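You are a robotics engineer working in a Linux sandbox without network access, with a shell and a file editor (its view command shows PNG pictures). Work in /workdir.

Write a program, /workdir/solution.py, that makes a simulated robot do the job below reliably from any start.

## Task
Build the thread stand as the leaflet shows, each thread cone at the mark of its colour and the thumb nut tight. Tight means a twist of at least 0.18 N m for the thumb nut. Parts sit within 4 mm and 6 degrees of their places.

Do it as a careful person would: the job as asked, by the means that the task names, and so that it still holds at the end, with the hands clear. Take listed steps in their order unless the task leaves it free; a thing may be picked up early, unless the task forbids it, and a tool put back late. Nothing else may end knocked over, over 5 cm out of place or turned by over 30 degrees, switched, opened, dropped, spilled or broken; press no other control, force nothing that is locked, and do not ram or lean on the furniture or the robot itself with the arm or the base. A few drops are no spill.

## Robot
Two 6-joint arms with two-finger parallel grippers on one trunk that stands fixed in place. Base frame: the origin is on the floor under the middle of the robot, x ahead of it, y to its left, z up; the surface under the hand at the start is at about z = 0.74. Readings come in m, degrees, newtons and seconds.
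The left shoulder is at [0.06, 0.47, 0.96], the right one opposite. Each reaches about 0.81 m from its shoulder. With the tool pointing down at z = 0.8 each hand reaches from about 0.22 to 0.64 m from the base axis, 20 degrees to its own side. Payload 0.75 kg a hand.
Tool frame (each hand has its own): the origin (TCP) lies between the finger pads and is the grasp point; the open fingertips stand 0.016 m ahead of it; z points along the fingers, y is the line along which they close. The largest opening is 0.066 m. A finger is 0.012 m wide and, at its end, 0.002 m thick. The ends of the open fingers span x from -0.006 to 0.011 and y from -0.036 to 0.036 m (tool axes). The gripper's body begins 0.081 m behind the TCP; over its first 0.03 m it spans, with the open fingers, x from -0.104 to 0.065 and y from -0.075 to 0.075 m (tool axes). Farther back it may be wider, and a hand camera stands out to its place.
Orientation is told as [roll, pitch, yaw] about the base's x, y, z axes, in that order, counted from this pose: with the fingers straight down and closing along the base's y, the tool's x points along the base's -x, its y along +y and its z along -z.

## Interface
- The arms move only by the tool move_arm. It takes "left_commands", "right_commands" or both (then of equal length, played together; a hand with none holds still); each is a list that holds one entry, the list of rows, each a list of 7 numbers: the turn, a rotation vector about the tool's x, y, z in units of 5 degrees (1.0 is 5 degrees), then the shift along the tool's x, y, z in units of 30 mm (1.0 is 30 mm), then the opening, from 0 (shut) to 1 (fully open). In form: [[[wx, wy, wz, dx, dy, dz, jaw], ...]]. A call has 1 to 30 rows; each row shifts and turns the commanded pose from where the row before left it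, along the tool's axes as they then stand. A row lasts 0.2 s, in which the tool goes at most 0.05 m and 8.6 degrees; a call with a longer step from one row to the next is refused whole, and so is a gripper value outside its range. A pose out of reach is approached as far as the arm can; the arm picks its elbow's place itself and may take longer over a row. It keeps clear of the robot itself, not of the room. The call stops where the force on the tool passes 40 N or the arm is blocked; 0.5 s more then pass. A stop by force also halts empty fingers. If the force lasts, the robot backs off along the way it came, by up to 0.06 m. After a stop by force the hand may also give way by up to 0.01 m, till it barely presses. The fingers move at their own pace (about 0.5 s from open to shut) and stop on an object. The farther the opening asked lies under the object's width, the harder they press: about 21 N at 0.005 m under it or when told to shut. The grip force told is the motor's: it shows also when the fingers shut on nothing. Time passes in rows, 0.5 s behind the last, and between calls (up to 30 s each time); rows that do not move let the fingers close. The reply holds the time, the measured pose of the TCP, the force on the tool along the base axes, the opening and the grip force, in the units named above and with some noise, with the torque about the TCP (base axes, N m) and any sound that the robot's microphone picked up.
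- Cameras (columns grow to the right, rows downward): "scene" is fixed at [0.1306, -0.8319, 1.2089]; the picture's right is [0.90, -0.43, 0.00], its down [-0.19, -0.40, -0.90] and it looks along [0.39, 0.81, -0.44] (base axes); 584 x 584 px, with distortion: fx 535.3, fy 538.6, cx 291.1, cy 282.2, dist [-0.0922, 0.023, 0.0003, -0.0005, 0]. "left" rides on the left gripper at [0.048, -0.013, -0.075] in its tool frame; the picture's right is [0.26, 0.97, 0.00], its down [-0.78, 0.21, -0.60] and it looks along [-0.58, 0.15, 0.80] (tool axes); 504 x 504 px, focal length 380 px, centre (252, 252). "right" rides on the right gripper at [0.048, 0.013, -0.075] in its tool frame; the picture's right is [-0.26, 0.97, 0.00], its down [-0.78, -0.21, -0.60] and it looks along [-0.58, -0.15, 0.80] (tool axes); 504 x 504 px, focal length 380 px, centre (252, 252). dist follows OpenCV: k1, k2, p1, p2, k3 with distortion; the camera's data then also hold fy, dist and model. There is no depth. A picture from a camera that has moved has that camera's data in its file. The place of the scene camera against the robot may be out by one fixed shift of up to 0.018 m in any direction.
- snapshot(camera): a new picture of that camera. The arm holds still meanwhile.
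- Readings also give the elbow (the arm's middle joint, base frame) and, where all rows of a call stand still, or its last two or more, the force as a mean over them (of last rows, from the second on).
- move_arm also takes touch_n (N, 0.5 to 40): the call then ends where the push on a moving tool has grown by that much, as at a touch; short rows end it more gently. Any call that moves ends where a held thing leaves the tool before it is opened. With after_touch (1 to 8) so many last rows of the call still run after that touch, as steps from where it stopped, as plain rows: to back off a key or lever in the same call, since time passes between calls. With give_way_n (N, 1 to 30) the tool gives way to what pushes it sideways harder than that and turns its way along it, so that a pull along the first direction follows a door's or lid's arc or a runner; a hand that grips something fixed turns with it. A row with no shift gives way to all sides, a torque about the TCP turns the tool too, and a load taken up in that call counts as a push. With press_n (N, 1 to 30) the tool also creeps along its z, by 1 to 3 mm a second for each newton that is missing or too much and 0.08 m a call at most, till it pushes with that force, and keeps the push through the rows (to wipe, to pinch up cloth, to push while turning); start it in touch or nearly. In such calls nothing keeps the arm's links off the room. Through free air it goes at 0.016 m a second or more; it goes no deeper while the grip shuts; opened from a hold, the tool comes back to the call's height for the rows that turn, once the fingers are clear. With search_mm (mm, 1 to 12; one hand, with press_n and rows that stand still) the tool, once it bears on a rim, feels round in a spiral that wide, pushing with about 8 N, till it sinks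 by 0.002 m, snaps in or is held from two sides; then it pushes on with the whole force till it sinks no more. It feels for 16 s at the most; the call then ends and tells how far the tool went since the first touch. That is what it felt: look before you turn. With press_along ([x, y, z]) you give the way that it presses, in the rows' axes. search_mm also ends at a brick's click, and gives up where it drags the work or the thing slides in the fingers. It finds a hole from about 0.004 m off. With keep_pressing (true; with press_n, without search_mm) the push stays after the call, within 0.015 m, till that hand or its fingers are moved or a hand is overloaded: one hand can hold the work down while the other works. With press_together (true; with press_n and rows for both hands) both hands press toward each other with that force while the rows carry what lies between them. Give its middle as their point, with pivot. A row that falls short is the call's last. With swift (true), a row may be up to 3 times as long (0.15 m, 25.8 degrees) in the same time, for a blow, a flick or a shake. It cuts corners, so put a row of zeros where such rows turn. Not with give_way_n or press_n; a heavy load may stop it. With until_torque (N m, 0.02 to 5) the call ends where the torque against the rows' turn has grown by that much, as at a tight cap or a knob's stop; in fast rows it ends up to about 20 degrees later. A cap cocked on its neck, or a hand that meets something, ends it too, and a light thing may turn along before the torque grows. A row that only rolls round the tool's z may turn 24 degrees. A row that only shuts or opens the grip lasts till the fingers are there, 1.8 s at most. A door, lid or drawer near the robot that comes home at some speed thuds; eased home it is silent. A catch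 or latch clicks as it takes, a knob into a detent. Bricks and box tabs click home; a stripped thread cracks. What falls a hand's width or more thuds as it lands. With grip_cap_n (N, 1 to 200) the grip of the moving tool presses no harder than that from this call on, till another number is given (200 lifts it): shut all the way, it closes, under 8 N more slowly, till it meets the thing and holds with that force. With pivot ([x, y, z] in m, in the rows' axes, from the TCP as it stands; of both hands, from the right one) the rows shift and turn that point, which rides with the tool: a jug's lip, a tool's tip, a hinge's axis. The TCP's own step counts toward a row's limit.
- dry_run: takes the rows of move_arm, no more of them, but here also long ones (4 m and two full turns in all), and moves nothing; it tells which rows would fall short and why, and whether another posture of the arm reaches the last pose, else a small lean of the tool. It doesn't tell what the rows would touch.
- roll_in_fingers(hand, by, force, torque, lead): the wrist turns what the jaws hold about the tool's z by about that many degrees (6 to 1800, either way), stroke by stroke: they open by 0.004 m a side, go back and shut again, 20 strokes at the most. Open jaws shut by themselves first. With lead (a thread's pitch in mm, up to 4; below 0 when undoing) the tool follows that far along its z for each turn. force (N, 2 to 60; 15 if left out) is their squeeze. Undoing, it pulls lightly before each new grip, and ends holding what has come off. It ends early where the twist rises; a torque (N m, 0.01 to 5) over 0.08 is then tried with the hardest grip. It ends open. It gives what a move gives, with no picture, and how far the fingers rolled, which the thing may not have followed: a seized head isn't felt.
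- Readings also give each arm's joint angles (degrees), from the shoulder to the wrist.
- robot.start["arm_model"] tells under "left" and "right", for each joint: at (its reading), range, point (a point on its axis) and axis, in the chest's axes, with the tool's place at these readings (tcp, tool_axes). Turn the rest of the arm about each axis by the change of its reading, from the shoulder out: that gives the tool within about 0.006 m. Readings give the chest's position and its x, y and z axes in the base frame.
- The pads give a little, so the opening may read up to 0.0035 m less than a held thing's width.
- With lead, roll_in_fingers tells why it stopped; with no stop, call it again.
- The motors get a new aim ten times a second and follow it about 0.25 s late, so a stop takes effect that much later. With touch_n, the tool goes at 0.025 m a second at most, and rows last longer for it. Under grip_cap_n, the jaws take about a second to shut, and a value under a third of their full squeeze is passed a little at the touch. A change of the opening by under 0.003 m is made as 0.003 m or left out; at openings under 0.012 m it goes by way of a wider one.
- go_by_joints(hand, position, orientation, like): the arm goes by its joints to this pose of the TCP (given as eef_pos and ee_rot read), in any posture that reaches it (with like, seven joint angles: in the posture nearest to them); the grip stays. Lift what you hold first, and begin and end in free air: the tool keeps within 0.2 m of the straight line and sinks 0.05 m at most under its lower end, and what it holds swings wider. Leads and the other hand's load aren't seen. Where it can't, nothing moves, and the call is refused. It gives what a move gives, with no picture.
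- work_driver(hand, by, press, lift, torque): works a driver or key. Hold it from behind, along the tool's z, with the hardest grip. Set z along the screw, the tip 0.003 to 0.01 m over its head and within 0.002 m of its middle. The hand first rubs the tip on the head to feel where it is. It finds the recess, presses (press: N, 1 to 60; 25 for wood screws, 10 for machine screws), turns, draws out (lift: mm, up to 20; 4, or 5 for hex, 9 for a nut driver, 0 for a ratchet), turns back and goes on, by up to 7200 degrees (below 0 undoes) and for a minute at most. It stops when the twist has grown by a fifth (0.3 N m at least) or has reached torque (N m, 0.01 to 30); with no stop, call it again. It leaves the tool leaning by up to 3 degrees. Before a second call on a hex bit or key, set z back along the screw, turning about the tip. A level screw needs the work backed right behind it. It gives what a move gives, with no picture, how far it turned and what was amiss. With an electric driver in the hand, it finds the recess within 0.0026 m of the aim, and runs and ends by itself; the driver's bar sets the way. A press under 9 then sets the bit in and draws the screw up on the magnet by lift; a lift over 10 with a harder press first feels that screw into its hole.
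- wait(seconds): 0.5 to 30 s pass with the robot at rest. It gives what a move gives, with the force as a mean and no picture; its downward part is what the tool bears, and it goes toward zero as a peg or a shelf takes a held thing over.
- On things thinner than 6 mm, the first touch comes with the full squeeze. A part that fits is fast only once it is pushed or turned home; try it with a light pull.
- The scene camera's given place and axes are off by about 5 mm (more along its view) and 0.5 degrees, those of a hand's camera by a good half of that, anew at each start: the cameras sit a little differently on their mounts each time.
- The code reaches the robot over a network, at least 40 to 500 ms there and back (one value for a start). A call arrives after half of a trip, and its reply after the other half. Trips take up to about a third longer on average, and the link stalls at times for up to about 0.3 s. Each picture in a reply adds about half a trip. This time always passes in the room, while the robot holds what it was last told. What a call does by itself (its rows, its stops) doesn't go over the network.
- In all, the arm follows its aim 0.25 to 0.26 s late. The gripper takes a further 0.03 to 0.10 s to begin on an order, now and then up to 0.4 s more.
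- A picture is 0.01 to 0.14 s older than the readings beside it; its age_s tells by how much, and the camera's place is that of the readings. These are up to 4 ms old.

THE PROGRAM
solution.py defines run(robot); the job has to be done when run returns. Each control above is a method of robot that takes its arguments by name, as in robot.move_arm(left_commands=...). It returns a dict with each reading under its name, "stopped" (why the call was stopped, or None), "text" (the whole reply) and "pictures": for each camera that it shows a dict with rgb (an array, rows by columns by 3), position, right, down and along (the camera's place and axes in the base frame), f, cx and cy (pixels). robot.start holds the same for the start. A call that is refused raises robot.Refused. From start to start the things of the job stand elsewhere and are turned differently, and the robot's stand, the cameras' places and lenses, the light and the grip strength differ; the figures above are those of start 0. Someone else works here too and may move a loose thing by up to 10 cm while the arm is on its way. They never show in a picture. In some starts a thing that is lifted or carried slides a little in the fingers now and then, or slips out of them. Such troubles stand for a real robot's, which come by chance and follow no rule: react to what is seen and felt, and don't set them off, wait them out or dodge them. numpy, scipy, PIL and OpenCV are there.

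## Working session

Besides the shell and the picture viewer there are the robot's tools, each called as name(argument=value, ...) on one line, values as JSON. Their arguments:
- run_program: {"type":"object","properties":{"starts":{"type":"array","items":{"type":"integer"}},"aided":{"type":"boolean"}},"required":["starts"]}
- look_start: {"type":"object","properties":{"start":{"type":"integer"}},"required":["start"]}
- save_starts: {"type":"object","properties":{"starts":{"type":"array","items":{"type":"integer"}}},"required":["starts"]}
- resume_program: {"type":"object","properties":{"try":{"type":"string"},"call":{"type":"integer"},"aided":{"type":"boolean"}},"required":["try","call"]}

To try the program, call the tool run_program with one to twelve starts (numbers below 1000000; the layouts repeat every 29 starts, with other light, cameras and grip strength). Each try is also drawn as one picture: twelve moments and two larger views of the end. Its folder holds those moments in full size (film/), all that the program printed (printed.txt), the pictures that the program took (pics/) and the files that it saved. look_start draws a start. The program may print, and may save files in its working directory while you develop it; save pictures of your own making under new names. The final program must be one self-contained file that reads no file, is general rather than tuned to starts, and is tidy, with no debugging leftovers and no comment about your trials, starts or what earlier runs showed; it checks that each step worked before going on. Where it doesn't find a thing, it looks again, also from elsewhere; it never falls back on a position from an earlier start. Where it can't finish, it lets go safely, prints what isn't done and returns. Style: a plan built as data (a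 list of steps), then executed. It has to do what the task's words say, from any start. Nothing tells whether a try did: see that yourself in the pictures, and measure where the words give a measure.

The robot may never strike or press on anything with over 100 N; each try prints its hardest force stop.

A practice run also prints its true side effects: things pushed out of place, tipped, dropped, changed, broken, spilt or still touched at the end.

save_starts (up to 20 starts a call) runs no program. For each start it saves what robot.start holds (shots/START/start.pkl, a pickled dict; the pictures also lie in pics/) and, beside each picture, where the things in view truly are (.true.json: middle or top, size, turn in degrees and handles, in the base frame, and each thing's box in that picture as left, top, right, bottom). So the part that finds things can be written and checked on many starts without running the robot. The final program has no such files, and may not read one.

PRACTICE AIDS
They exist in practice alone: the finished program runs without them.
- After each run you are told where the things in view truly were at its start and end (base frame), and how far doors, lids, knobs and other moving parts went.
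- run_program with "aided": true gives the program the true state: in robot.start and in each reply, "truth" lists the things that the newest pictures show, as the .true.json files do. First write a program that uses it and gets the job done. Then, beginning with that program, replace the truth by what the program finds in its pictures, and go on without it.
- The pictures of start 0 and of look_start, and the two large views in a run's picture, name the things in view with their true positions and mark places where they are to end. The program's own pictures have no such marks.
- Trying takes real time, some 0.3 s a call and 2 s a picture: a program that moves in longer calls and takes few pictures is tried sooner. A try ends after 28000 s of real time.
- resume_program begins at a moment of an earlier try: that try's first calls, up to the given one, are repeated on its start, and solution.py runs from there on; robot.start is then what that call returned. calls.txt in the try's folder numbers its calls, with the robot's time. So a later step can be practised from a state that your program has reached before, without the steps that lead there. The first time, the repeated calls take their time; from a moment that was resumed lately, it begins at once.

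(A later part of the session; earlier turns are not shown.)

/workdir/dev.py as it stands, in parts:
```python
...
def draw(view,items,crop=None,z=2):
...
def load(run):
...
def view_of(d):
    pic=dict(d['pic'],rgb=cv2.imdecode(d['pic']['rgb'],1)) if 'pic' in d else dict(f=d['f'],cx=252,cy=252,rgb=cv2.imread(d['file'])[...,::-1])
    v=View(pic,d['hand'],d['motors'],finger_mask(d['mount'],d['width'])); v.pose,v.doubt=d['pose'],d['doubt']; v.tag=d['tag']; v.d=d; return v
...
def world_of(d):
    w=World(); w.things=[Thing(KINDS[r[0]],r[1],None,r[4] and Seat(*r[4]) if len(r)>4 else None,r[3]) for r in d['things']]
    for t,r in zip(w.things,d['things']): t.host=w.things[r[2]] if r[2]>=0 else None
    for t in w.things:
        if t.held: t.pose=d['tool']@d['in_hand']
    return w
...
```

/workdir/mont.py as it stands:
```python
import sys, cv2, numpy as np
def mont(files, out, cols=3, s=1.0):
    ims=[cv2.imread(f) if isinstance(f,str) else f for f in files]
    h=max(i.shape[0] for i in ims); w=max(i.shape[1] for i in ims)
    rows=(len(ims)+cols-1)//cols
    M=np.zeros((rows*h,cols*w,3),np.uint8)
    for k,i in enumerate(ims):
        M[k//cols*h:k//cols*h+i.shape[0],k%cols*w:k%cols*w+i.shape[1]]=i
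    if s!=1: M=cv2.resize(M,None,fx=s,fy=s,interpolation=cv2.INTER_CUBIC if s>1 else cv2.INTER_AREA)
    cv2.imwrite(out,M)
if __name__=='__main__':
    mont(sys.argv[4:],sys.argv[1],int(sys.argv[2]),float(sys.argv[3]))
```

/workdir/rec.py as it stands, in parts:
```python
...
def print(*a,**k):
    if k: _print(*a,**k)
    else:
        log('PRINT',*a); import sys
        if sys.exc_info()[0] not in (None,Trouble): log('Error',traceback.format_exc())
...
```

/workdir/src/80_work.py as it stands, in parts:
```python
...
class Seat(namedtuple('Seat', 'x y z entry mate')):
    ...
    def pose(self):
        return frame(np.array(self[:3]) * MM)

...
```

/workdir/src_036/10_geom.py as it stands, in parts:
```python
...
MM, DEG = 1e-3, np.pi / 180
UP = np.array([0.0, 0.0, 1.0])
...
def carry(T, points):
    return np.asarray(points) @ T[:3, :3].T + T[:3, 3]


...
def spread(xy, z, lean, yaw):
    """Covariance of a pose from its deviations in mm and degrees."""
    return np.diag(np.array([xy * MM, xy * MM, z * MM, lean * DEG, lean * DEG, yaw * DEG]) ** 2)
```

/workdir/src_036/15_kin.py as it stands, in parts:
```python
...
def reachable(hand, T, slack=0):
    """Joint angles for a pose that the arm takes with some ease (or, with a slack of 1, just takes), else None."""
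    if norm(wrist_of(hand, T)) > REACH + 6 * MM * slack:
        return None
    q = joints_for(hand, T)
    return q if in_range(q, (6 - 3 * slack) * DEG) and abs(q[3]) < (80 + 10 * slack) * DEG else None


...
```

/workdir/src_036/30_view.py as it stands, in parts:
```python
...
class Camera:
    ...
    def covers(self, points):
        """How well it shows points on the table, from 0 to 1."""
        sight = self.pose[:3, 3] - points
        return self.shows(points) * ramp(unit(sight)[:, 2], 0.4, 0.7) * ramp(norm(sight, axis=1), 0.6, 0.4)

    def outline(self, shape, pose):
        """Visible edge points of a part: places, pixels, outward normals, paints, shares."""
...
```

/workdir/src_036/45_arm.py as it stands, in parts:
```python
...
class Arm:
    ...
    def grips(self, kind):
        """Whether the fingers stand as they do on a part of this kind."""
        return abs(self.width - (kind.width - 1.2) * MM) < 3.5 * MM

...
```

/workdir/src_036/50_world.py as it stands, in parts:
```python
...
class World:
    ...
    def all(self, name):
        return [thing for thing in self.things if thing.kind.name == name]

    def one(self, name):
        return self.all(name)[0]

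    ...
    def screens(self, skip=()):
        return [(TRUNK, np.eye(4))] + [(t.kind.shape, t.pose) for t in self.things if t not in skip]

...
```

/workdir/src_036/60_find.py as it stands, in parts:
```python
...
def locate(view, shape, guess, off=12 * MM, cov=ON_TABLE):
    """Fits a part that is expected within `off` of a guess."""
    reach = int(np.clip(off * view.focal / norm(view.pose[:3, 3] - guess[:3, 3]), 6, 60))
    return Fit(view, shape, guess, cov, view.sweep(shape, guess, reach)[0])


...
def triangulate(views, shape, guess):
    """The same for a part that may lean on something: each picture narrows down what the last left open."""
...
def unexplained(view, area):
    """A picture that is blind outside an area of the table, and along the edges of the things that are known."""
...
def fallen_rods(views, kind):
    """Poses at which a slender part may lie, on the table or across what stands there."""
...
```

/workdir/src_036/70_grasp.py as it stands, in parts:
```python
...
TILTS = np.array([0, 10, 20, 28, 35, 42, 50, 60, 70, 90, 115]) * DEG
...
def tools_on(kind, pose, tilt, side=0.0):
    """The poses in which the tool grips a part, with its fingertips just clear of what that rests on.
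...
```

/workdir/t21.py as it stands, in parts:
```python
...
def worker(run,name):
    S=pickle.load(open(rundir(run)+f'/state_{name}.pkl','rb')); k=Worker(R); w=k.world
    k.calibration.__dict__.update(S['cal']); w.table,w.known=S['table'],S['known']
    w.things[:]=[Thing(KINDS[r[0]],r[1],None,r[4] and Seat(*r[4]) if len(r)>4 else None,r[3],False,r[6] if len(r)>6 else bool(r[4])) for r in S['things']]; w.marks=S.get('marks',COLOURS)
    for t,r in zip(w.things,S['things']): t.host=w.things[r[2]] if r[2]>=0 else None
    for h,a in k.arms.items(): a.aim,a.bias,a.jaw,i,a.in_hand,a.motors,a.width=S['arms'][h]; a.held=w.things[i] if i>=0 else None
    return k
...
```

View /workdir/v/a.png

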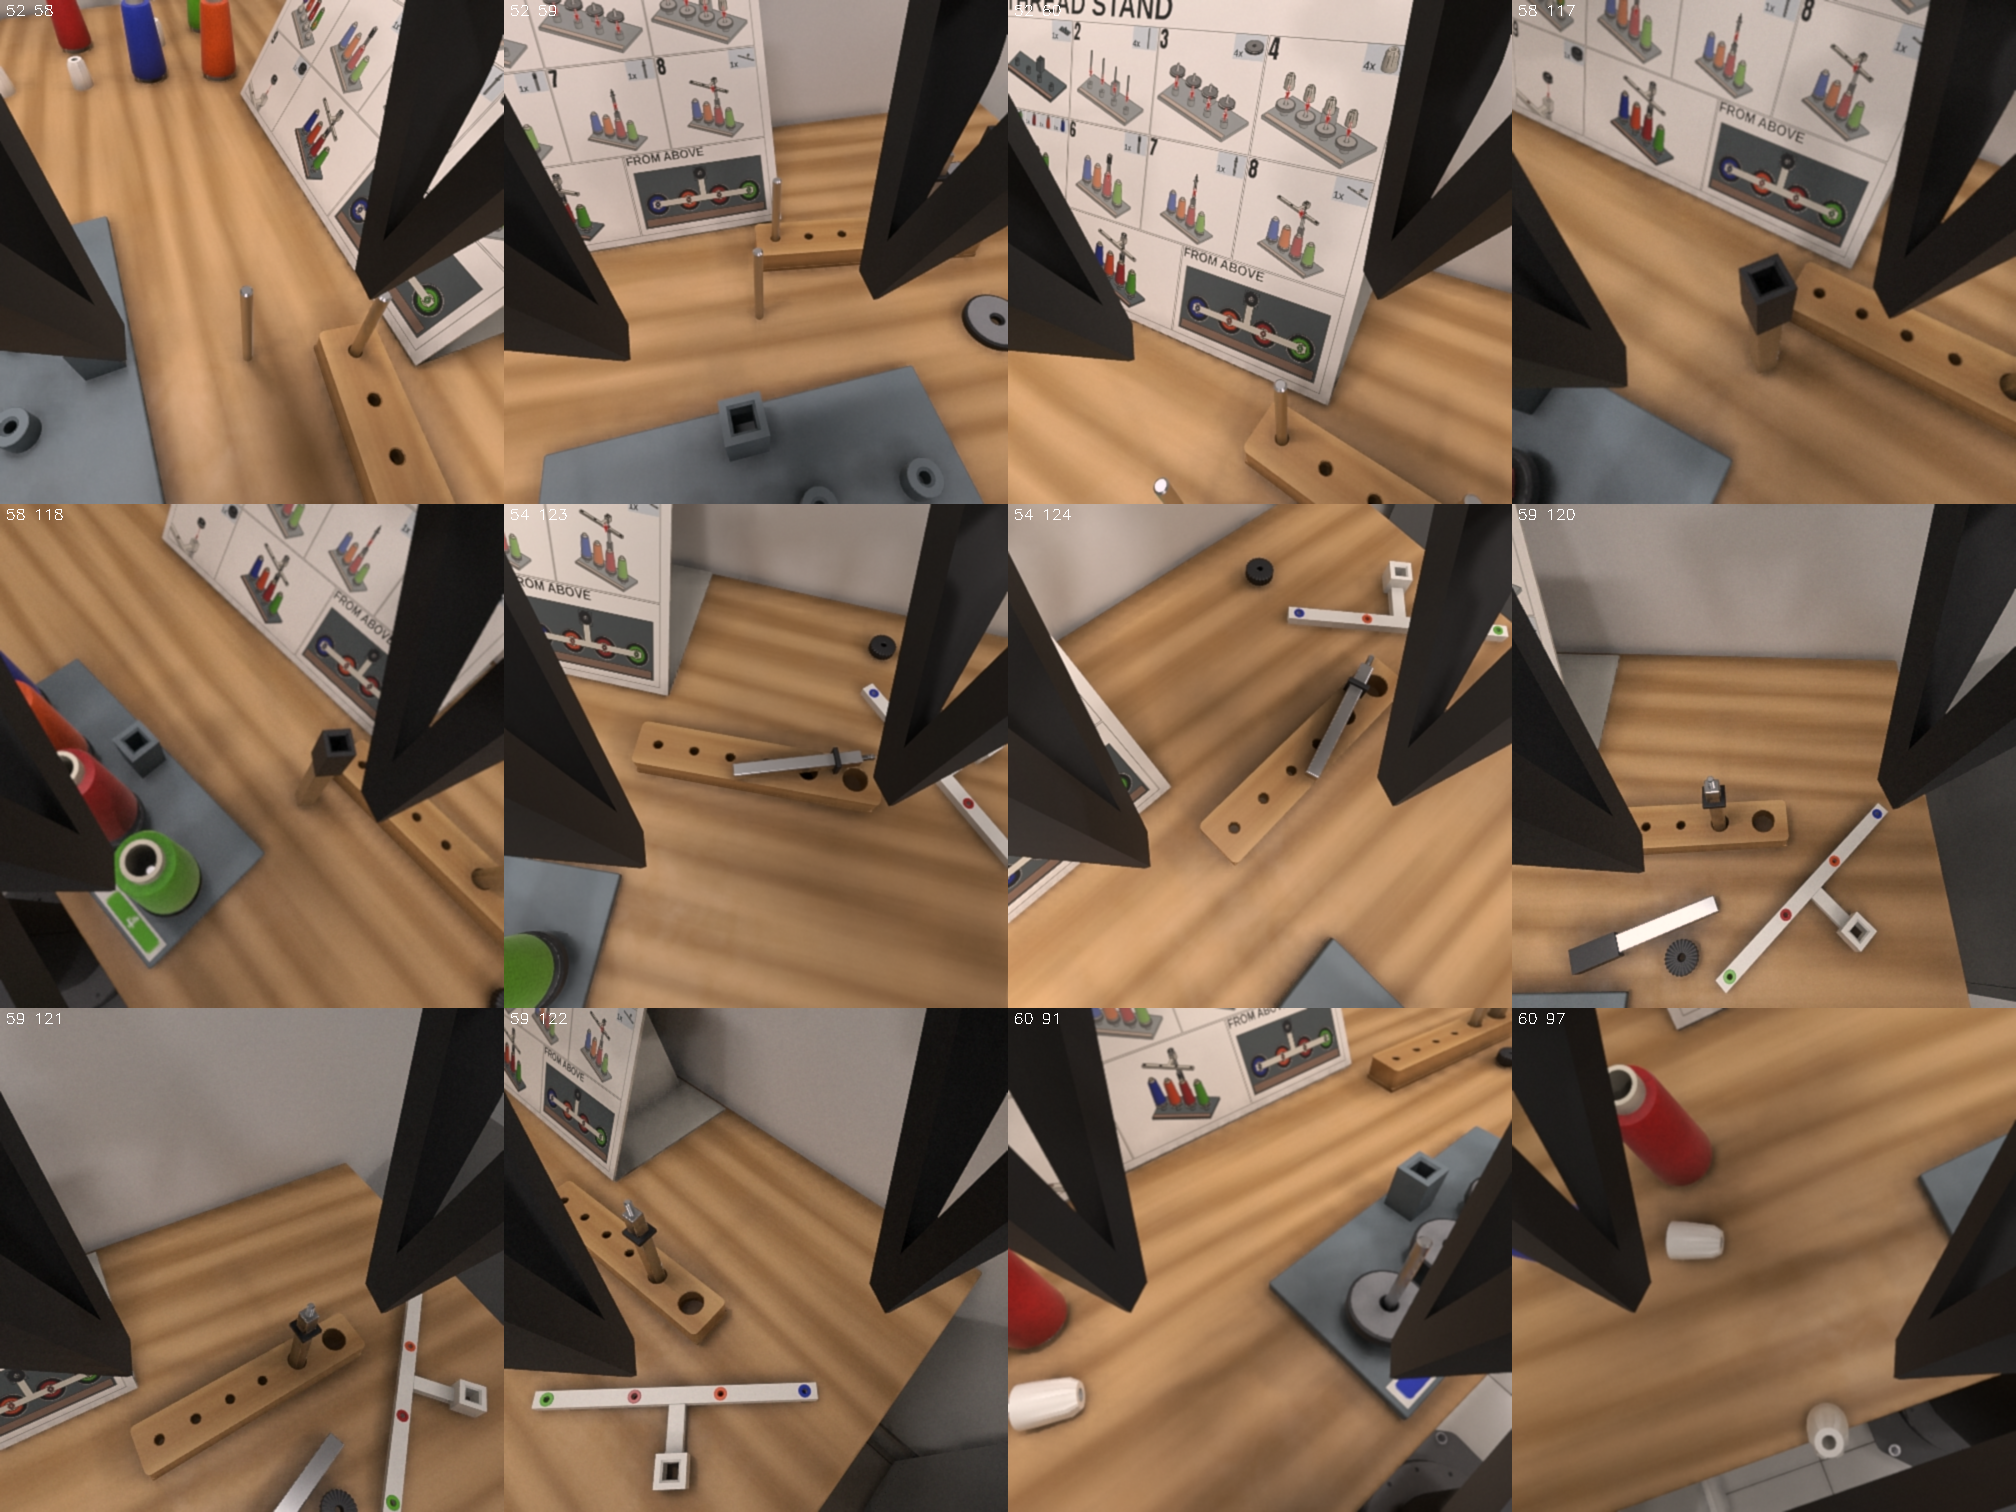

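```bash
cd /workdir && cat > t59.py <<'E'
from dev import *
import t21
run,idx='036_start59',[120,121,122,123,124,125,126,127]
D=load(run); V=[view_of(D['views'][i]) for i in range(120,150)]; w=world_of(D['views'][120]); w.table=D['views'][120]['table']
th=w.one('lower mast'); last=np.array([.5236,-.2846]); kind=th.kind
true=np.array([.444,-.204,.75])
for v in V: v.screens=w.screens([th])
print([(i+120,round(float(v.covers(true[None])[0]),2)) for i,v in enumerate(V)])
for span in (.13,.3):
  area=np.maximum(last-span,w.table[0]),np.minimum(last+span,w.table[1])
  rest=[unexplained(v,area) for v in V[:2]]
  for g in fallen_rods(rest,kind):
    s,p=triangulate(rest,kind.shape,g); f=locate(rest[0],kind.shape,g,8*MM,spread(8,7,8,8))
    print(span,carry(g,UP*.067)/MM,g[:3,2],'tri %.2f'%s,carry(p,UP*.067)/MM,'single %.2f %d'%(f.support,f.count),[round(v.outline(kind.shape,g)[4].sum()) for v in rest])
ims=[]
for v in rest:
    im=draw(v,[],z=1); im[v.blind[::-1,::-1]]//=3; ims.append(im)
mont(ims,'v/a.png',4,1)
E
python t59.py
cat > t60.py <<'E'
from t21 import *
k=worker('036_start60','failed'); w=k.world
for t in w.things: print(t.kind.name,t.place/MM,t.pose[:3,2],bool(t.host))
th=[t for t in w.all('holder') if not t.host][0]
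for tilt in TILTS:
    T=tools_on(th.kind,th.pose,tilt); print(round(tilt/DEG),len(T),[(np.round(t[:3,2],2),reachable('left',t) is not None) for t in T])
print(k.planner.grips(th,th.pose))
E
python t60.py; sed -n 306,330p runs/036_start60/dev.txt | cut -c1-150
```

```text
[(120, 0.95), (121, 1.0), (122, 0.0), (123, 1.0), (124, 0.9), (125, 0.0), (126, 1.0), (127, 0.0), (128, 0.52), (129, 0.0), (130, 0.0), (131, 0.0), (132, 0.0), (133, 1.0), (134, 0.0), (135, 0.86), (136, 0.59), (137, 0.0), (138, 0.0), (139, 0.0), (140, 0.0), (141, 0.0), (142, 1.0), (143, 0.94), (144, 0.0), (145, 1.0), (146, 0.97), (147, 0.0), (148, 0.82), (149, 0.49)]
0.13 [ 440.411 -201.722  756.   ] [-0.375  0.927  0.   ] tri 0.00 [ 440.411 -201.722  756.   ] single 0.57 63 [114, 42]
0.13 [ 428.876 -174.578  751.586] [-0.371  0.906 -0.206] tri 0.00 [ 428.876 -174.578  751.586] single 0.43 37 [90, 25]
0.13 [ 516.245 -285.787  755.285] [ 0.015 -0.976  0.215] tri 0.34 [ 526.874 -275.646  759.329] single 0.33 32 [97, 89]
0.13 [ 516.181 -290.684  750.854] [ 0.047 -0.992  0.118] tri 0.49 [ 522.424 -258.942  748.796] single 0.37 30 [89, 94]
0.13 [ 583.866 -210.856  762.976] [-0.042  0.994  0.104] tri 0.25 [ 580.318 -210.854  760.83 ] single 0.21 15 [73, 97]
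0.13 [ 617.952 -337.588  757.616] [-0.153 -0.96   0.235] tri 0.28 [ 614.228 -338.013  754.981] single 0.23 26 [118, 93]
0.3 [ 440.411 -201.722  756.   ] [-0.375  0.927  0.   ] tri 0.00 [ 440.411 -201.722  756.   ] single 0.51 65 [132, 42]
0.3 [ 433.797 -187.044  754.883] [-0.371  0.906 -0.206] tri 0.00 [ 433.797 -187.044  754.883] single 0.38 46 [133, 33]
0.3 [ 516.245 -285.787  755.285] [ 0.015 -0.976  0.215] tri 0.34 [ 526.874 -275.646  759.329] single 0.33 32 [97, 89]
0.3 [ 785.143 -241.62   745.   ] [ 0.035 -0.999  0.   ] tri 0.37 [ 788.516 -230.934  746.857] single 0.36 32 [89, 96]
0.3 [ 773.515 -254.191  756.   ] [0.035 0.999 0.   ] tri 0.28 [ 777.665 -225.08   757.144] single 0.27 25 [93, 92]
0.3 [ 779.866 -340.209  745.268] [ 0.25   0.939 -0.238] tri 0.40 [ 778.909 -359.151  753.527] single 0.22 20 [93, 88]
base [290.968 -21.928 740.061] [ 0. -0.  1.] False
leaflet [545.771  48.773 739.712] [0.001 0.    1.   ] False
rack [ 490.343 -276.092  739.646] [-0.001 -0.001  1.   ] False
pin [272.437  87.95  752.471] [0.001 0.001 1.   ] True
pin [277.015  14.421 751.862] [0.002 0.001 1.   ] True
pin [281.271 -59.572 752.203] [0.001 0.002 1.   ] True
pin [ 285.427 -133.5    752.361] [0.002 0.    1.   ] True
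upper mast [ 487.491 -323.515  745.576] [-0.001 -0.001  1.   ] True
lower mast [ 484.797 -368.434  745.51 ] [-0.001 -0.001  1.   ] True
blue cone [402.548 390.826 739.931] [ 0. -0.  1.] False
orange cone [650.866 325.336 740.149] [0. 0. 1.] False
red cone [436.343 291.572 739.786] [0.002 0.002 1.   ] False
green cone [565.662 448.978 739.991] [0.001 0.001 1.   ] False
guide arm [ 388.088 -422.39   740.931] [-0.001  0.001  1.   ] False
plate [272.511  88.512 772.055] [0.    0.003 1.   ] True
plate [ 285.062 -132.932  772.043] [ 0.    -0.002  1.   ] True
plate [280.703 -58.809 772.032] [ 0.    -0.001  1.   ] True
plate [276.704  14.959 772.704] [ 0.004 -0.     1.   ] True
holder [276.504  14.189 781.006] [-0.002  0.003  1.   ] True
holder [ 285.227 -133.858  780.89 ] [ 0.002 -0.     1.   ] True
holder [280.93  -59.7   780.956] [-0.003  0.004  1.   ] True
holder [205.919 260.766 739.996] [ 0. -0.  1.] False
thumb nut [ 425.412 -324.603  739.828] [ 0. -0.  1.] False
0 24 [(array([-0.,  0., -1.]), True), (array([-0.,  0., -1.]), True), (array([-0.,  0., -1.]), True), (array([-0.,  0., -1.]), True), (array([-0.,  0., -1.]), True), (array([-0.,  0., -1.]), True), (array([-0.,  0., -1.]), True), (array([-0.,  0., -1.]), True), (array([-0.,  0., -1.]), False), (array([-0.,  0., -1.]), False), (array([-0.,  0., -1.]), True), (array([-0.,  0., -1.]), True), (array([-0.,  0., -1.]), True), (array([-0.,  0., -1.]), True), (array([-0.,  0., -1.]), True), (array([-0.,  0., -1.]), True), (array([-0.,  0., -1.]), True), (array([-0.,  0., -1.]), True), (array([-0.,  0., -1.]), True), (array([-0.,  0., -1.]), True), (array([-0.,  0., -1.]), True), (array([-0.,  0., -1.]), True), (array([-0.,  0., -1.]), True), (array([-0.,  0., -1.]), True)]
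10 24 [(array([ 0.17, -0.  , -0.98]), True), (array([ 0.17,  0.04, -0.98]), True), (array([ 0.15,  0.09, -0.98]), True), (array([ 0.12,  0.12, -0.98]), True), (array([ 0.09,  0.15, -0.98]), True), (array([ 0.04,  0.17, -0.98]), True), (array([ 0.  ,  0.17, -0.98]), True), (array([-0.04,  0.17, -0.98]), True), (array([-0.09,  0.15, -0.98]), False), (array([-0.12,  0.12, -0.98]), False), (array([-0.15,  0.09, -0.98]), True), (array([-0.17,  0.05, -0.98]), True), (array([-0.17,  0.  , -0.98]), True), (array([-0.17, -0.04, -0.98]), True), (array([-0.15, -0.09, -0.98]), True), (array([-0.12, -0.12, -0.98]), True), (array([-0.09, -0.15, -0.98]), True), (array([-0.05, -0.17, -0.98]), True), (array([-0.  , -0.17, -0.98]), True), (array([ 0.04, -0.17, -0.98]), False), (array([ 0.09, -0.15, -0.98]), False), (array([ 0.12, -0.12, -0.98]), False), (array([ 0.15, -0.09, -0.98]), False), (array([ 0.17, -0.05, -0.98]), True)]
20 24 [(array([ 0.34, -0.  , -0.94]), True), (array([ 0.33,  0.09, -0.94]), True), (array([ 0.3 ,  0.17, -0.94]), True), (array([ 0.24,  0.24, -0.94]), True), (array([ 0.17,  0.3 , -0.94]), True), (array([ 0.09,  0.33, -0.94]), True), (array([ 0.  ,  0.34, -0.94]), True), (array([-0.09,  0.33, -0.94]), False), (array([-0.17,  0.3 , -0.94]), False), (array([-0.24,  0.24, -0.94]), False), (array([-0.3 ,  0.17, -0.94]), True), (array([-0.33,  0.09, -0.94]), True), (array([-0.34,  0.  , -0.94]), True), (array([-0.33, -0.09, -0.94]), True), (array([-0.3 , -0.17, -0.94]), True), (array([-0.24, -0.24, -0.94]), True), (array([-0.17, -0.3 , -0.94]), True), (array([-0.09, -0.33, -0.94]), True), (array([-0.  , -0.34, -0.94]), False), (array([ 0.09, -0.33, -0.94]), False), (array([ 0.17, -0.3 , -0.94]), False), (array([ 0.24, -0.24, -0.94]), False), (array([ 0.3 , -0.17, -0.94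]), False), (array([ 0.33, -0.09, -0.94]), True)]
28 24 [(array([ 0.47, -0.  , -0.88]), True), (array([ 0.45,  0.12, -0.88]), True), (array([ 0.41,  0.23, -0.88]), True), (array([ 0.33,  0.33, -0.88]), True), (array([ 0.24,  0.41, -0.88]), True), (array([ 0.12,  0.45, -0.88]), True), (array([ 0.  ,  0.47, -0.88]), True), (array([-0.12,  0.45, -0.88]), False), (array([-0.23,  0.41, -0.88]), False), (array([-0.33,  0.33, -0.88]), False), (array([-0.41,  0.24, -0.88]), False), (array([-0.45,  0.12, -0.88]), True), (array([-0.47,  0.  , -0.88]), True), (array([-0.45, -0.12, -0.88]), True), (array([-0.41, -0.23, -0.88]), True), (array([-0.33, -0.33, -0.88]), True), (array([-0.24, -0.41, -0.88]), True), (array([-0.12, -0.45, -0.88]), False), (array([-0.  , -0.47, -0.88]), False), (array([ 0.12, -0.45, -0.88]), False), (array([ 0.23, -0.41, -0.88]), False), (array([ 0.33, -0.33, -0.88]), False), (array([ 0.41, -0.24, -0.88]), False), (array([ 0.45, -0.12, -0.88]), False)]
35 24 [(array([ 0.57, -0.  , -0.82]), False), (array([ 0.55,  0.15, -0.82]), True), (array([ 0.5 ,  0.29, -0.82]), True), (array([ 0.41,  0.4 , -0.82]), True), (array([ 0.29,  0.5 , -0.82]), True), (array([ 0.15,  0.55, -0.82]), True), (array([ 0.  ,  0.57, -0.82]), True), (array([-0.15,  0.55, -0.82]), False), (array([-0.29,  0.5 , -0.82]), False), (array([-0.41,  0.41, -0.82]), False), (array([-0.5 ,  0.29, -0.82]), False), (array([-0.55,  0.15, -0.82]), True), (array([-0.57,  0.  , -0.82]), True), (array([-0.55, -0.15, -0.82]), True), (array([-0.5 , -0.29, -0.82]), True), (array([-0.41, -0.4 , -0.82]), True), (array([-0.29, -0.5 , -0.82]), True), (array([-0.15, -0.55, -0.82]), False), (array([-0.  , -0.57, -0.82]), False), (array([ 0.15, -0.55, -0.82]), False), (array([ 0.29, -0.5 , -0.82]), False), (array([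 0.4 , -0.41, -0.82]), False), (array([ 0.5 , -0.29, -0.82]), False), (array([ 0.55, -0.15, -0.82]), False)]
42 24 [(array([ 0.67, -0.  , -0.74]), False), (array([ 0.65,  0.17, -0.74]), True), (array([ 0.58,  0.33, -0.74]), True), (array([ 0.47,  0.47, -0.74]), True), (array([ 0.34,  0.58, -0.74]), True), (array([ 0.17,  0.65, -0.74]), True), (array([ 0.  ,  0.67, -0.74]), True), (array([-0.17,  0.65, -0.74]), False), (array([-0.33,  0.58, -0.74]), False), (array([-0.47,  0.47, -0.74]), False), (array([-0.58,  0.34, -0.74]), False), (array([-0.65,  0.17, -0.74]), True), (array([-0.67,  0.  , -0.74]), True), (array([-0.65, -0.17, -0.74]), True), (array([-0.58, -0.33, -0.74]), True), (array([-0.47, -0.47, -0.74]), True), (array([-0.34, -0.58, -0.74]), True), (array([-0.17, -0.65, -0.74]), False), (array([-0.  , -0.67, -0.74]), False), (array([ 0.17, -0.65, -0.74]), False), (array([ 0.33, -0.58, -0.74]), False), (array([ 0.47, -0.47, -0.74]), False), (array([ 0.58, -0.34, -0.74]), False), (array([ 0.65, -0.17, -0.74]), False)]
50 24 [(array([ 0.77, -0.  , -0.64]), False), (array([ 0.74,  0.2 , -0.64]), False), (array([ 0.66,  0.38, -0.64]), True), (array([ 0.54,  0.54, -0.64]), True), (array([ 0.38,  0.66, -0.64]), True), (array([ 0.2 ,  0.74, -0.64]), True), (array([ 0.  ,  0.77, -0.64]), True), (array([-0.2 ,  0.74, -0.64]), False), (array([-0.38,  0.66, -0.64]), False), (array([-0.54,  0.54, -0.64]), False), (array([-0.66,  0.38, -0.64]), False), (array([-0.74,  0.2 , -0.64]), True), (array([-0.77,  0.  , -0.64]), True), (array([-0.74, -0.2 , -0.64]), True), (array([-0.66, -0.38, -0.64]), True), (array([-0.54, -0.54, -0.64]), True), (array([-0.38, -0.66, -0.64]), False), (array([-0.2 , -0.74, -0.64]), False), (array([-0.  , -0.77, -0.64]), False), (array([ 0.2 , -0.74, -0.64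]), False), (array([ 0.38, -0.66, -0.64]), False), (array([ 0.54, -0.54, -0.64]), False), (array([ 0.66, -0.38, -0.64]), False), (array([ 0.74, -0.2 , -0.64]), False)]
60 24 [(array([ 0.87, -0.  , -0.5 ]), False), (array([ 0.84,  0.22, -0.5 ]), False), (array([ 0.75,  0.43, -0.5 ]), True), (array([ 0.61,  0.61, -0.5 ]), True), (array([ 0.43,  0.75, -0.5 ]), True), (array([ 0.23,  0.84, -0.5 ]), True), (array([ 0.  ,  0.87, -0.5 ]), False), (array([-0.22,  0.84, -0.5 ]), False), (array([-0.43,  0.75, -0.5 ]), False), (array([-0.61,  0.61, -0.5 ]), False), (array([-0.75,  0.43, -0.5 ]), False), (array([-0.84,  0.23, -0.5 ]), True), (array([-0.87,  0.  , -0.5 ]), True), (array([-0.84, -0.22, -0.5 ]), True), (array([-0.75, -0.43, -0.5 ]), True), (array([-0.61, -0.61, -0.5 ]), False), (array([-0.43, -0.75, -0.5 ]), False), (array([-0.23, -0.84, -0.5 ]), False), (array([-0.  , -0.87, -0.5 ]), False), (array([ 0.22, -0.84, -0.5 ]), False), (array([ 0.43, -0.75, -0.5 ]), False), (array([ 0.61, -0.61, -0.5 ]), False), (array([ 0.75, -0.43, -0.5 ]), False), (array([ 0.84, -0.23, -0.5 ]), False)]
70 24 [(array([ 0.94, -0.  , -0.34]), False), (array([ 0.91,  0.24, -0.34]), False), (array([ 0.81,  0.47, -0.34]), False), (array([ 0.67,  0.66, -0.34]), True), (array([ 0.47,  0.81, -0.34]), True), (array([ 0.24,  0.91, -0.34]), True), (array([ 0.  ,  0.94, -0.34]), False), (array([-0.24,  0.91, -0.34]), False), (array([-0.47,  0.81, -0.34]), False), (array([-0.66,  0.67, -0.34]), False), (array([-0.81,  0.47, -0.34]), False), (array([-0.91,  0.24, -0.34]), True), (array([-0.94,  0.  , -0.34]), True), (array([-0.91, -0.24, -0.34]), True), (array([-0.81, -0.47, -0.34]), False), (array([-0.67, -0.66, -0.34]), False), (array([-0.47, -0.81, -0.34]), False), (array([-0.24, -0.91, -0.34]), False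), (array([-0.  , -0.94, -0.34]), False), (array([ 0.24, -0.91, -0.34]), False), (array([ 0.47, -0.81, -0.34]), False), (array([ 0.66, -0.67, -0.34]), False), (array([ 0.81, -0.47, -0.34]), False), (array([ 0.91, -0.24, -0.34]), False)]
90 0 []
115 0 []
{}
[456] PRINT INJECTED drop of holder [301.2 177.9 927.1]
[457] TRUTH holder  [369. 300. 753.] off [163.1  39.2  -6. ] tilt 94 yaw -25.0
[457] SOUND heard: thud, thud
[458]   trouble in insert : dropped
[458] PRINT holder 2: dropped
[461]   line short [ 0.1 -0.1 -0.6 -0.1 -0.1  0. ] F [ 0.2 -0.4 -4.8]
[462] search holder [301.3 176.3 927.5]
[480]   found at [372.6 319.5 756.9] [-0.4 -0.9 -0.1]
[480] pick holder left tilt 50 side 0 [372.6 319.5 756.9] q [-50.7  38.5 110.2  44.4  63.9  31. ]
[483]   fit holder v98 True sup 0.68 n 51 [ 1.   0.4 -1.1  0.  -0.  -0.1]
[484]   settle 1 calls miss 0.2 [ 0.2 -0.1 -1.1  0.4  0.   0.4]
[485]   line short [ 0.   0.6 -0.3  0.2 -0.1  0.3] F [-3.8  3.9  3.7]
[486]   settle 1 calls miss 1.0 [-0.3  0.9 -0.6  0.2 -0.   0.2]
[488]   line short [-0.5 -0.9  1.2 -0.2  0.4 -0.2] F [ 4.5 -4.9 -5.2]
[488]   width 27.4 in hand [15.1 -0.1 19.8]
[488]   put down at [358. 208. 740.]
[491]   held v99 True sup 0.80 n 38 [-0.9  0.  -0.4] [-0.1 -0.4  0.3] 
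[492]   settle 1 calls miss 1.0 [ 0.7 -0.9 -1.8  0.4  0.3 -0.3]
[493]   line short [-0.7 -0.1 -1.7  0.3  0.3 -0.3] F [-6.8  7.5  5.9]
[495]   line short [ 1.  -1.1  4.4 -0.4  0.1 -0.4] F [ 8.6 -9.8 -5.2]
[497]   fit holder v100 True sup 0.79 n 62 [-0.8  0.5 -0.1  0.2  0.3 -0.5]
[497] pick holder left tilt 0 side 0 [357.9 208.4 740.1] q [-41.3  29.8 109.   -0.1  41.2   3.9]
[501]   fit holder v101 True sup 0.73 n 67 [ 0.1  0.3 -0.1  0.  -0.   0. ]
[502]   settle 1 calls miss 0.3 [ 0.2  0.3 -2.   0.1  0.1  0.2]
[503]   line short [ 0.4  0.1 -0.3  0.   0.1  0.2] F [-0.3 -0.7  3.3]
```

```bash
cd /workdir && cat src/15_kin.py src/45_arm.py; cat > t61.py <<'E'
import glob,json
for s in sorted(glob.glob('shots/*'),key=lambda p:int(p.split('/')[1])):
    seen={}
    for f in glob.glob(s+'/pics/*.true.json')+glob.glob(s+'/*.true.json'):
        d=json.load(open(f))
        for t in (d if isinstance(d,list) else d.get('things',d.get('truth'))):
            c=t.get('centre') or t.get('middle')
            if c and c[0]<.25: seen[(t['name'],round(c[0]*1000),round(c[1]*1000))]=1
    if seen: print(s,list(seen))
E
python t61.py
```

```text
# ------------------------------------------------------------------ the robot's build

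SIDE = {'left': 1, 'right': -1}
LINKS = np.array([[0, 0, 0], [0.0596, 0, 0.3], [0, 0, 0.3], [0, 0, 0], [0, 0, 0.1997], [0, 0, 0]])
LIMITS = np.array([[-175, 175], [-104, 70], [2, 178], [-175, 175], [-105, 126], [-175, 175]]) * DEG
STIFFNESS = np.array([43.0, 265.0, 227.0, 10.0, 37.0, 10.0])      # N m a radian
PLAY = np.array([0.25, 0.5, 0.38, 0.1, 0.12, 0.18]) * DEG         # lag of each joint from friction
REACH = 0.594                                                     # shoulder to wrist
FULL_OPENING = 0.066
FOCAL, SIZE = 379.6, 504                                          # of the hands' cameras, in pixels
PAD = np.array([2.0, 0.0, 8.0]) * MM                              # where a part's axis passes the pads
JOINT_LEVERS = np.array([0.5, 0.3, 0.25, 0.2, 0.2, 0.25])         # metres of way counted for a radian


def shoulder(hand):
    return np.array([0.06, 0.47 * SIDE[hand], 0.96])


def camera_mount(hand):
    s = SIDE[hand]
    axes = [[0.2556 * s, 0.9668, 0], [-0.776, 0.2052 * s, -0.5965], [-0.5767, 0.1525 * s, 0.8026]]
    return frame([0.048, -0.0128 * s, -0.075], Rotation.from_matrix(np.transpose(axes)).as_matrix())


def forward(hand, q):
    """The tool's pose, and each joint's place and axis."""
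    p, R, places, axes = shoulder(hand), np.eye(3), [], []
    for i, (angle, link) in enumerate(zip(q, LINKS)):
        rolls = i in (0, 3, 5)
        places.append(p)
        axes.append(R[:, 2 if rolls else 1])
        R = R @ (rot_z(angle) if rolls else rot_y(angle))
        p = p + R @ link
    return frame(p, R), np.array(places), np.array(axes)


def jacobian(hand, q):
    T, places, axes = forward(hand, q)
    return np.c_[np.cross(axes, T[:3, 3] - places), axes].T


def wrist_of(hand, T):
    return T[:3, 3] - LINKS[4, 2] * T[:3, 2] - shoulder(hand)


def joints_for(hand, T):
    w = wrist_of(hand, T)
    upper, lower, bend = norm(LINKS[1]), LINKS[2, 2], np.arctan2(LINKS[1, 0], LINKS[1, 2])
    elbow = np.arccos(np.clip((w @ w - upper ** 2 - lower ** 2) / (2 * upper * lower), -1, 1))
    q1 = np.arctan2(w[1], w[0])
    q2 = np.arctan2(norm(w[:2]), w[2]) - bend - np.arctan2(lower * np.sin(elbow), upper + lower * np.cos(elbow))
    M = (rot_z(q1) @ rot_y(q2 + elbow + bend)).T @ T[:3, :3]
    return np.array([q1, q2, elbow + bend, np.arctan2(M[1, 2], M[0, 2]),
                     np.arccos(np.clip(M[2, 2], -1, 1)), np.arctan2(M[2, 1], -M[2, 0])])


def read_pose(reply, hand):
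    R = Rotation.from_euler('xyz', reply[hand + '_ee_rot'], degrees=True).as_matrix()
    return frame(reply[hand + '_eef_pos'], R @ FINGERS_DOWN)


def finger_hulls(width):
    """Corners of the convex pieces of both fingers, in the tool's frame."""
    wedge = [(x, y, 16) for x in (-1.6, 8.2) for y in (0, 1.9)]
    wedge += [(x, y, -50) for x in (-25.2, 22.2) for y in (6.4, 28.6)]
    heel = [(x, y, z) for y in (8, 23.3)
            for x, z in ((29.8, -50.5), (30.9, -58), (28.9, -61), (0, -80), (0, -45))]
    return [(np.array(hull) * MM + [0, width / 2, 0]) * [1, side, 1]
            for side in (1, -1) for hull in (wedge, heel)]


def finger_mask(mount, width):
    """The pixels of a hand's picture that its fingers cover, with a margin."""
    mask = np.zeros((SIZE, SIZE), np.uint8)
    for hull in finger_hulls(width):
        q = carry(inv(mount), hull)
        uv = q[:, :2] / np.maximum(q[:, 2:], 3 * MM) * FOCAL + (SIZE - 1) / 2
        cv2.fillConvexPoly(mask, cv2.convexHull(np.int32(np.round(uv))), 1)
    return cv2.dilate(mask, cv2.getStructuringElement(cv2.MORPH_ELLIPSE, (11, 11))) > 0


def weight_torques(hand, q):
    """What the links' weight does to each joint, N m."""
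    T, places, axes = forward(hand, q)
    centres = [(places[1] + places[2]) / 2, (places[2] + places[4]) / 2, places[4] + 0.07 * T[:3, 2]]
    torques = np.zeros(6)
    for centre, weight, last in zip(centres, (5.0, 5.0, 5.5), (1, 2, 4)):
        moments = np.cross(centre - places[:last + 1], -weight * UP)
        torques[:last + 1] += (moments * axes[:last + 1]).sum(1)
    return torques


def tool_pose(p, azimuth, tilt):
    """The tool at p, its fingers leaning from straight down by `tilt` toward `azimuth`."""
    return frame(p, rot_z(azimuth) @ rot_y(-tilt) @ FINGERS_DOWN)


def bearing(hand, p):
    return np.arctan2(*(p - shoulder(hand))[1::-1])


def in_range(q, margin):
    return (q > LIMITS[:, 0] + margin).all() and (q < LIMITS[:, 1] - margin).all() and q[4] > 2.3 * margin


def reachable(hand, T, slack=0):
    """Joint angles for a pose that the arm takes with some ease (or, with a slack of 1, just takes), else None."""
    if norm(wrist_of(hand, T)) > REACH + 6 * MM * slack:
        return None
    q = joints_for(hand, T)
    return q if in_range(q, (6 - 3 * slack) * DEG) and abs(q[3]) < (80 + 10 * slack) * DEG else None


def body_balls(width):
    """Balls (x, y, z, radius) that fill the gripper with a little to spare, in the tool's frame."""
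    balls = []
    for wedge in finger_hulls(width)[::2]:
        balls += [(*(a + (b - a) * t), 0.002 + 0.003 * t) for a, b in zip(wedge[:4], wedge[4:])
                  for t in (0, 0.12, 0.25, 0.4, 0.6, 0.8, 1, 1.25)]
    balls += [(x, y, -0.093, 0.017) for x in (-0.008, 0.018) for y in np.linspace(-0.063, 0.063, 7)]
    balls += [(0.051, y, -0.085, 0.02) for y in (-0.014, 0.014)]
    balls += [(x, y, -0.115, 0.028) for x in (-0.05, -0.083) for y in (-0.012, 0.012)]
    return np.array(balls + [(0, 0, z, 0.045) for z in (-0.13, -0.165, -0.2)])


def arm_balls(hand, q, tool_balls):
    T, places, _ = forward(hand, q)
    forearm = places[4] + np.linspace(0.15, 1, 6)[:, None] * (places[2] - places[4])
    return np.r_[carry_balls(T, tool_balls), np.c_[forearm, np.full(6, 0.045)]]


# ------------------------------------------------------------------ moving an arm

class Trouble(Exception):
    """A step did not work; it may be tried again."""


FAULTS = (Trouble, ValueError, IndexError, cv2.error)      # the last three come of readings that make no sense


class Arm:
    """One arm, moved in true (calibrated) terms, with its sag and friction allowed for."""

    def __init__(self, robot, hand, calibration):
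        self.robot, self.hand, self.calibration = robot, hand, calibration
        self.jaw, self.held, self.in_hand = 1.0, None, None
        self.home = joints_for(hand, tool_pose([0.3, 0.45 * SIDE[hand], 1.05], 0, 0))
        self.read(robot.start)
        self.aim, self.bias = self.motors, np.zeros(6)

    def read(self, reply):
        self.reply, self.width = reply, reply[self.hand + '_width']
        self.motors = joints_for(self.hand, read_pose(reply, self.hand))

    @property
    def pose(self):
        return self.calibration.tool(self.hand, self.motors)

    @property
    def q(self):
        return joints_for(self.hand, self.pose)

    @property
    def part(self):
        """The pose of what the fingers hold."""
        return self.pose @ self.in_hand

    @property
    def empty(self):
        return self.width < 2 * MM

    def balls(self, width=None):
        """The gripper and what it holds, as balls in the tool's frame."""
        balls = body_balls(max(self.width, self.jaw * FULL_OPENING) if width is None or self.held else width)
        return np.r_[balls, carry_balls(self.in_hand, self.held.kind.shape.balls())] if self.held else balls

    def to_motors(self, q):
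        return self.calibration.motors(self.hand, forward(self.hand, q)[0])

    def aims(self, path, wrench=np.zeros(6)):
        """Motor aims that take the true joints along a path, pushing with `wrench` at the TCP."""
        aims, reached, lead = [], self.motors, np.zeros(6)
        for q, load in zip(path, np.broadcast_to(wrench, (len(path), 6))):
            q = self.to_motors(q)
            moving = abs(q - reached) > 0.05 * DEG
            lead = np.where(moving, PLAY * np.sign(q - reached), lead)
            reached = np.where(moving, q, reached)
            torques = jacobian(self.hand, q).T @ load - weight_torques(self.hand, q)
            aims.append(reached + lead + self.bias + torques / STIFFNESS)
        return aims

    def rows(self, aims, splits=None):
        """The rows of move_arm for a list of aims, and the aim that each row ends at."""
        rows, ends, at = [], [], self.aim
        for aim in aims:
            T0 = forward(self.hand, at)[0]
            step = gap(T0, forward(self.hand, aim)[0])
            n = splits or int(max(norm(step[:3]) / 0.04, max(norm(step[3:]), *abs(aim - at) / 1.5) / (7 * DEG))) + 1
            for k in range(1, n + 1):
                ends.append(at + (aim - at) * k / n)
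                T1 = forward(self.hand, ends[-1])[0]
                d, T0 = inv(T0) @ T1, T1
                rows.append(np.r_[turn_of(d[:3, :3]) / (5 * DEG), d[:3, 3] / 0.03, self.jaw].tolist())
            at = aim
        return rows, ends

    def note(self, reply, aim):
        """Takes in the reply to a call that should have ended at `aim`."""
        self.read(reply)
        self.aim = self.motors.copy() if reply['stopped'] else aim

    def take(self, reply, aim):
        self.note(reply, aim)
        if reply['stopped']:
            raise Trouble(f"the {self.hand} arm was stopped: {reply['stopped']}")
        if 'out of reach' in reply['text']:
            self.aim = self.aims([self.q])[0]
            self.renew()
            raise Trouble(f'the {self.hand} arm was at the end of its reach')

    def send(self, aims):
        rows, ends = self.rows(aims)
        for i in range(0, len(rows), 30):
            reply = self.robot.move_arm(**{self.hand + '_commands': [rows[i:i + 30]]})
            self.take(reply, ends[i:i + 30][-1])

    def follow(self, path, free=True, wrench=np.zeros(6)):
        """Goes along a path of true joint angles. In free air it learns from what it falls short."""
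        goal = self.to_motors(path[-1])
        asked = abs(goal - self.motors) > 0.05 * DEG
        self.send(self.aims(path, wrench))
        if free:
            self.bias = np.clip(self.bias + 0.6 * asked * (goal - self.motors), -4 * DEG, 4 * DEG)
            self.bias /= max(1, norm(jacobian(self.hand, goal) @ self.bias * [1, 1, 1, 0.2, 0.2, 0.2]) / 0.018)

    def go_by_joints(self, motors):
        """From any posture to these motor angles; this also tells exactly what is commanded."""
        T = forward(self.hand, motors)[0]
        like = np.insert(motors / DEG * ([-1, 1, 1, -1, 1, -1] if self.hand == 'left' else 1), 2, 0)
        angles = Rotation.from_matrix(T[:3, :3] @ FINGERS_DOWN).as_euler('xyz', degrees=True)
        self.note(self.robot.go_by_joints(hand=self.hand, position=T[:3, 3].tolist(),
                                          orientation=angles.tolist(), like=like.tolist()), motors)

    def renew(self):
        """Commands the present aim outright: over many rows the commanded pose creeps away from it."""
        self.bias = np.clip(self.bias, -0.7 * DEG, 0.7 * DEG)
        with suppress(self.robot.Refused):
            self.go_by_joints(self.aim)

    def eased(self, pose):
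        """Joint angles for a pose. If it is a little too far off, the tool leans about the foot of what it holds."""
        pivot = frame(self.in_hand[:3, 3] if self.held else PAD)
        for _ in range(25):
            wrist, q = wrist_of(self.hand, pose), joints_for(self.hand, pose)
            if norm(wrist) < REACH + 6 * MM and in_range(q, DEG):
                return q
            pose = nudged(pose @ pivot, np.r_[0, 0, 0, unit(np.cross(pose[:3, 2], wrist)) * 0.4 * DEG]) @ inv(pivot)
        raise Trouble(f"out of the {self.hand} arm's reach")

    def line(self, goal, step=10 * MM, **options):
        """Takes the tool along a straight line."""
        start, move = self.pose, gap(self.pose, goal)
        n = int(max(norm(move[:3]) / step, norm(move[3:]) / (4 * DEG))) + 1
        self.follow([self.eased(nudged(start, move * k / n)) for k in range(1, n + 1)], **options)

    def settle(self, goal, point=(0, 0, 0), within=0.9 * MM, height=1.5 * MM, lean=0.8 * DEG, tries=10):
        """Brings a point that rides with the tool to its place, in the end by the wrist alone."""
        goal = forward(self.hand, self.eased(goal))[0]
        for _ in range(tries):
            pose = self.pose
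            shift = lever(pose[:3, :3] @ point)
            miss = np.r_[carry(goal, point) - carry(pose, point), gap(pose, goal)[3:]]
            if norm(miss[:2]) < within and abs(miss[2]) < height and norm(miss[3:]) < lean:
                break
            weights = 1 / np.r_[within / 5, within / 5, height / 2, [lean / 2] * 3]
            J = weights[:, None] * (shift @ jacobian(self.hand, self.q))
            ease = np.diag((np.array([0.1, 0.12, 0.12, 0.6, 0.6, 1.0]) * DEG) ** -2.0)
            if norm(miss[:3]) > 3 * MM or abs(miss[2]) > height or norm(miss[3:]) > lean:
                ease = ease / 100
            step = np.linalg.solve(J.T @ J + ease, J.T @ (weights * miss))
            if abs(step).max() < 12 * DEG:
                self.follow([self.q + step])
            else:
                self.line(goal)
        return norm((carry(goal, point) - carry(self.pose, point))[:2])

    def grip(self, width):
        self.jaw = float(np.clip(width / FULL_OPENING, 0, 1))
        self.take(self.robot.move_arm(**{self.hand + '_commands': [[[0.0] * 6 + [self.jaw]] * 3]}), self.aim)

    def grips(self, kind):
        """Whether the fingers stand as they do on a part of this kind."""
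        return abs(self.width - (kind.width - 1.2) * MM) < 3.5 * MM

    def roll(self, angle, **options):
        """Turns the last joint alone; gives the torque against the turn, or None if that or a slip ended it."""
        n = int(abs(angle) / (12 * DEG)) + 1
        rows = [[0.0, 0.0, angle / n / (5 * DEG), 0.0, 0.0, 0.0, self.jaw]] * n
        reply = self.robot.move_arm(**{self.hand + '_commands': [rows]}, **options)
        if any(cause in (reply['stopped'] or '') for cause in ('torque', 'left the tool')):
            return self.note(reply, self.aim)
        self.take(reply, self.aim + np.eye(6)[5] * angle)
        return -np.sign(angle) * self.pose[:3, 2] @ reply[self.hand + '_torque']

    def push(self, poses, force):
        """Takes the held part through some poses while it is pushed down along its axis."""
        tools = [pose @ inv(self.in_hand) for pose in poses]
        wrench = np.r_[-UP, np.cross(tools[-1][:3, :3] @ self.in_hand[:3, 3], -UP)]
        self.follow([self.eased(tool) for tool in tools], False, np.reshape(force, (-1, 1)) * wrench)

    def look(self):
        picture = self.robot.snapshot(camera=self.hand)['pictures'][self.hand]
        axes = Rotation.from_matrix(np.transpose([picture[k] for k in ('right', 'down', 'along')]))
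        tool = frame(picture['position'], axes.as_matrix()) @ inv(camera_mount(self.hand))
        self.motors = joints_for(self.hand, tool)
        blind = finger_mask(self.calibration.mount(self.hand), self.width)
        return self.calibration.place(View(picture, self.hand, self.motors, blind))
shots/2 [('cone holder', 249, 320)]
shots/3 [('spool plate', 239, -181), ('cone holder', 209, 316), ('spool plate', 221, -317)]
shots/6 [('cone holder', 224, 101)]
shots/7 [('spool plate', 248, -440)]
shots/18 [('spool plate', 225, -137)]
shots/26 [('cone holder', 233, 219)]
```

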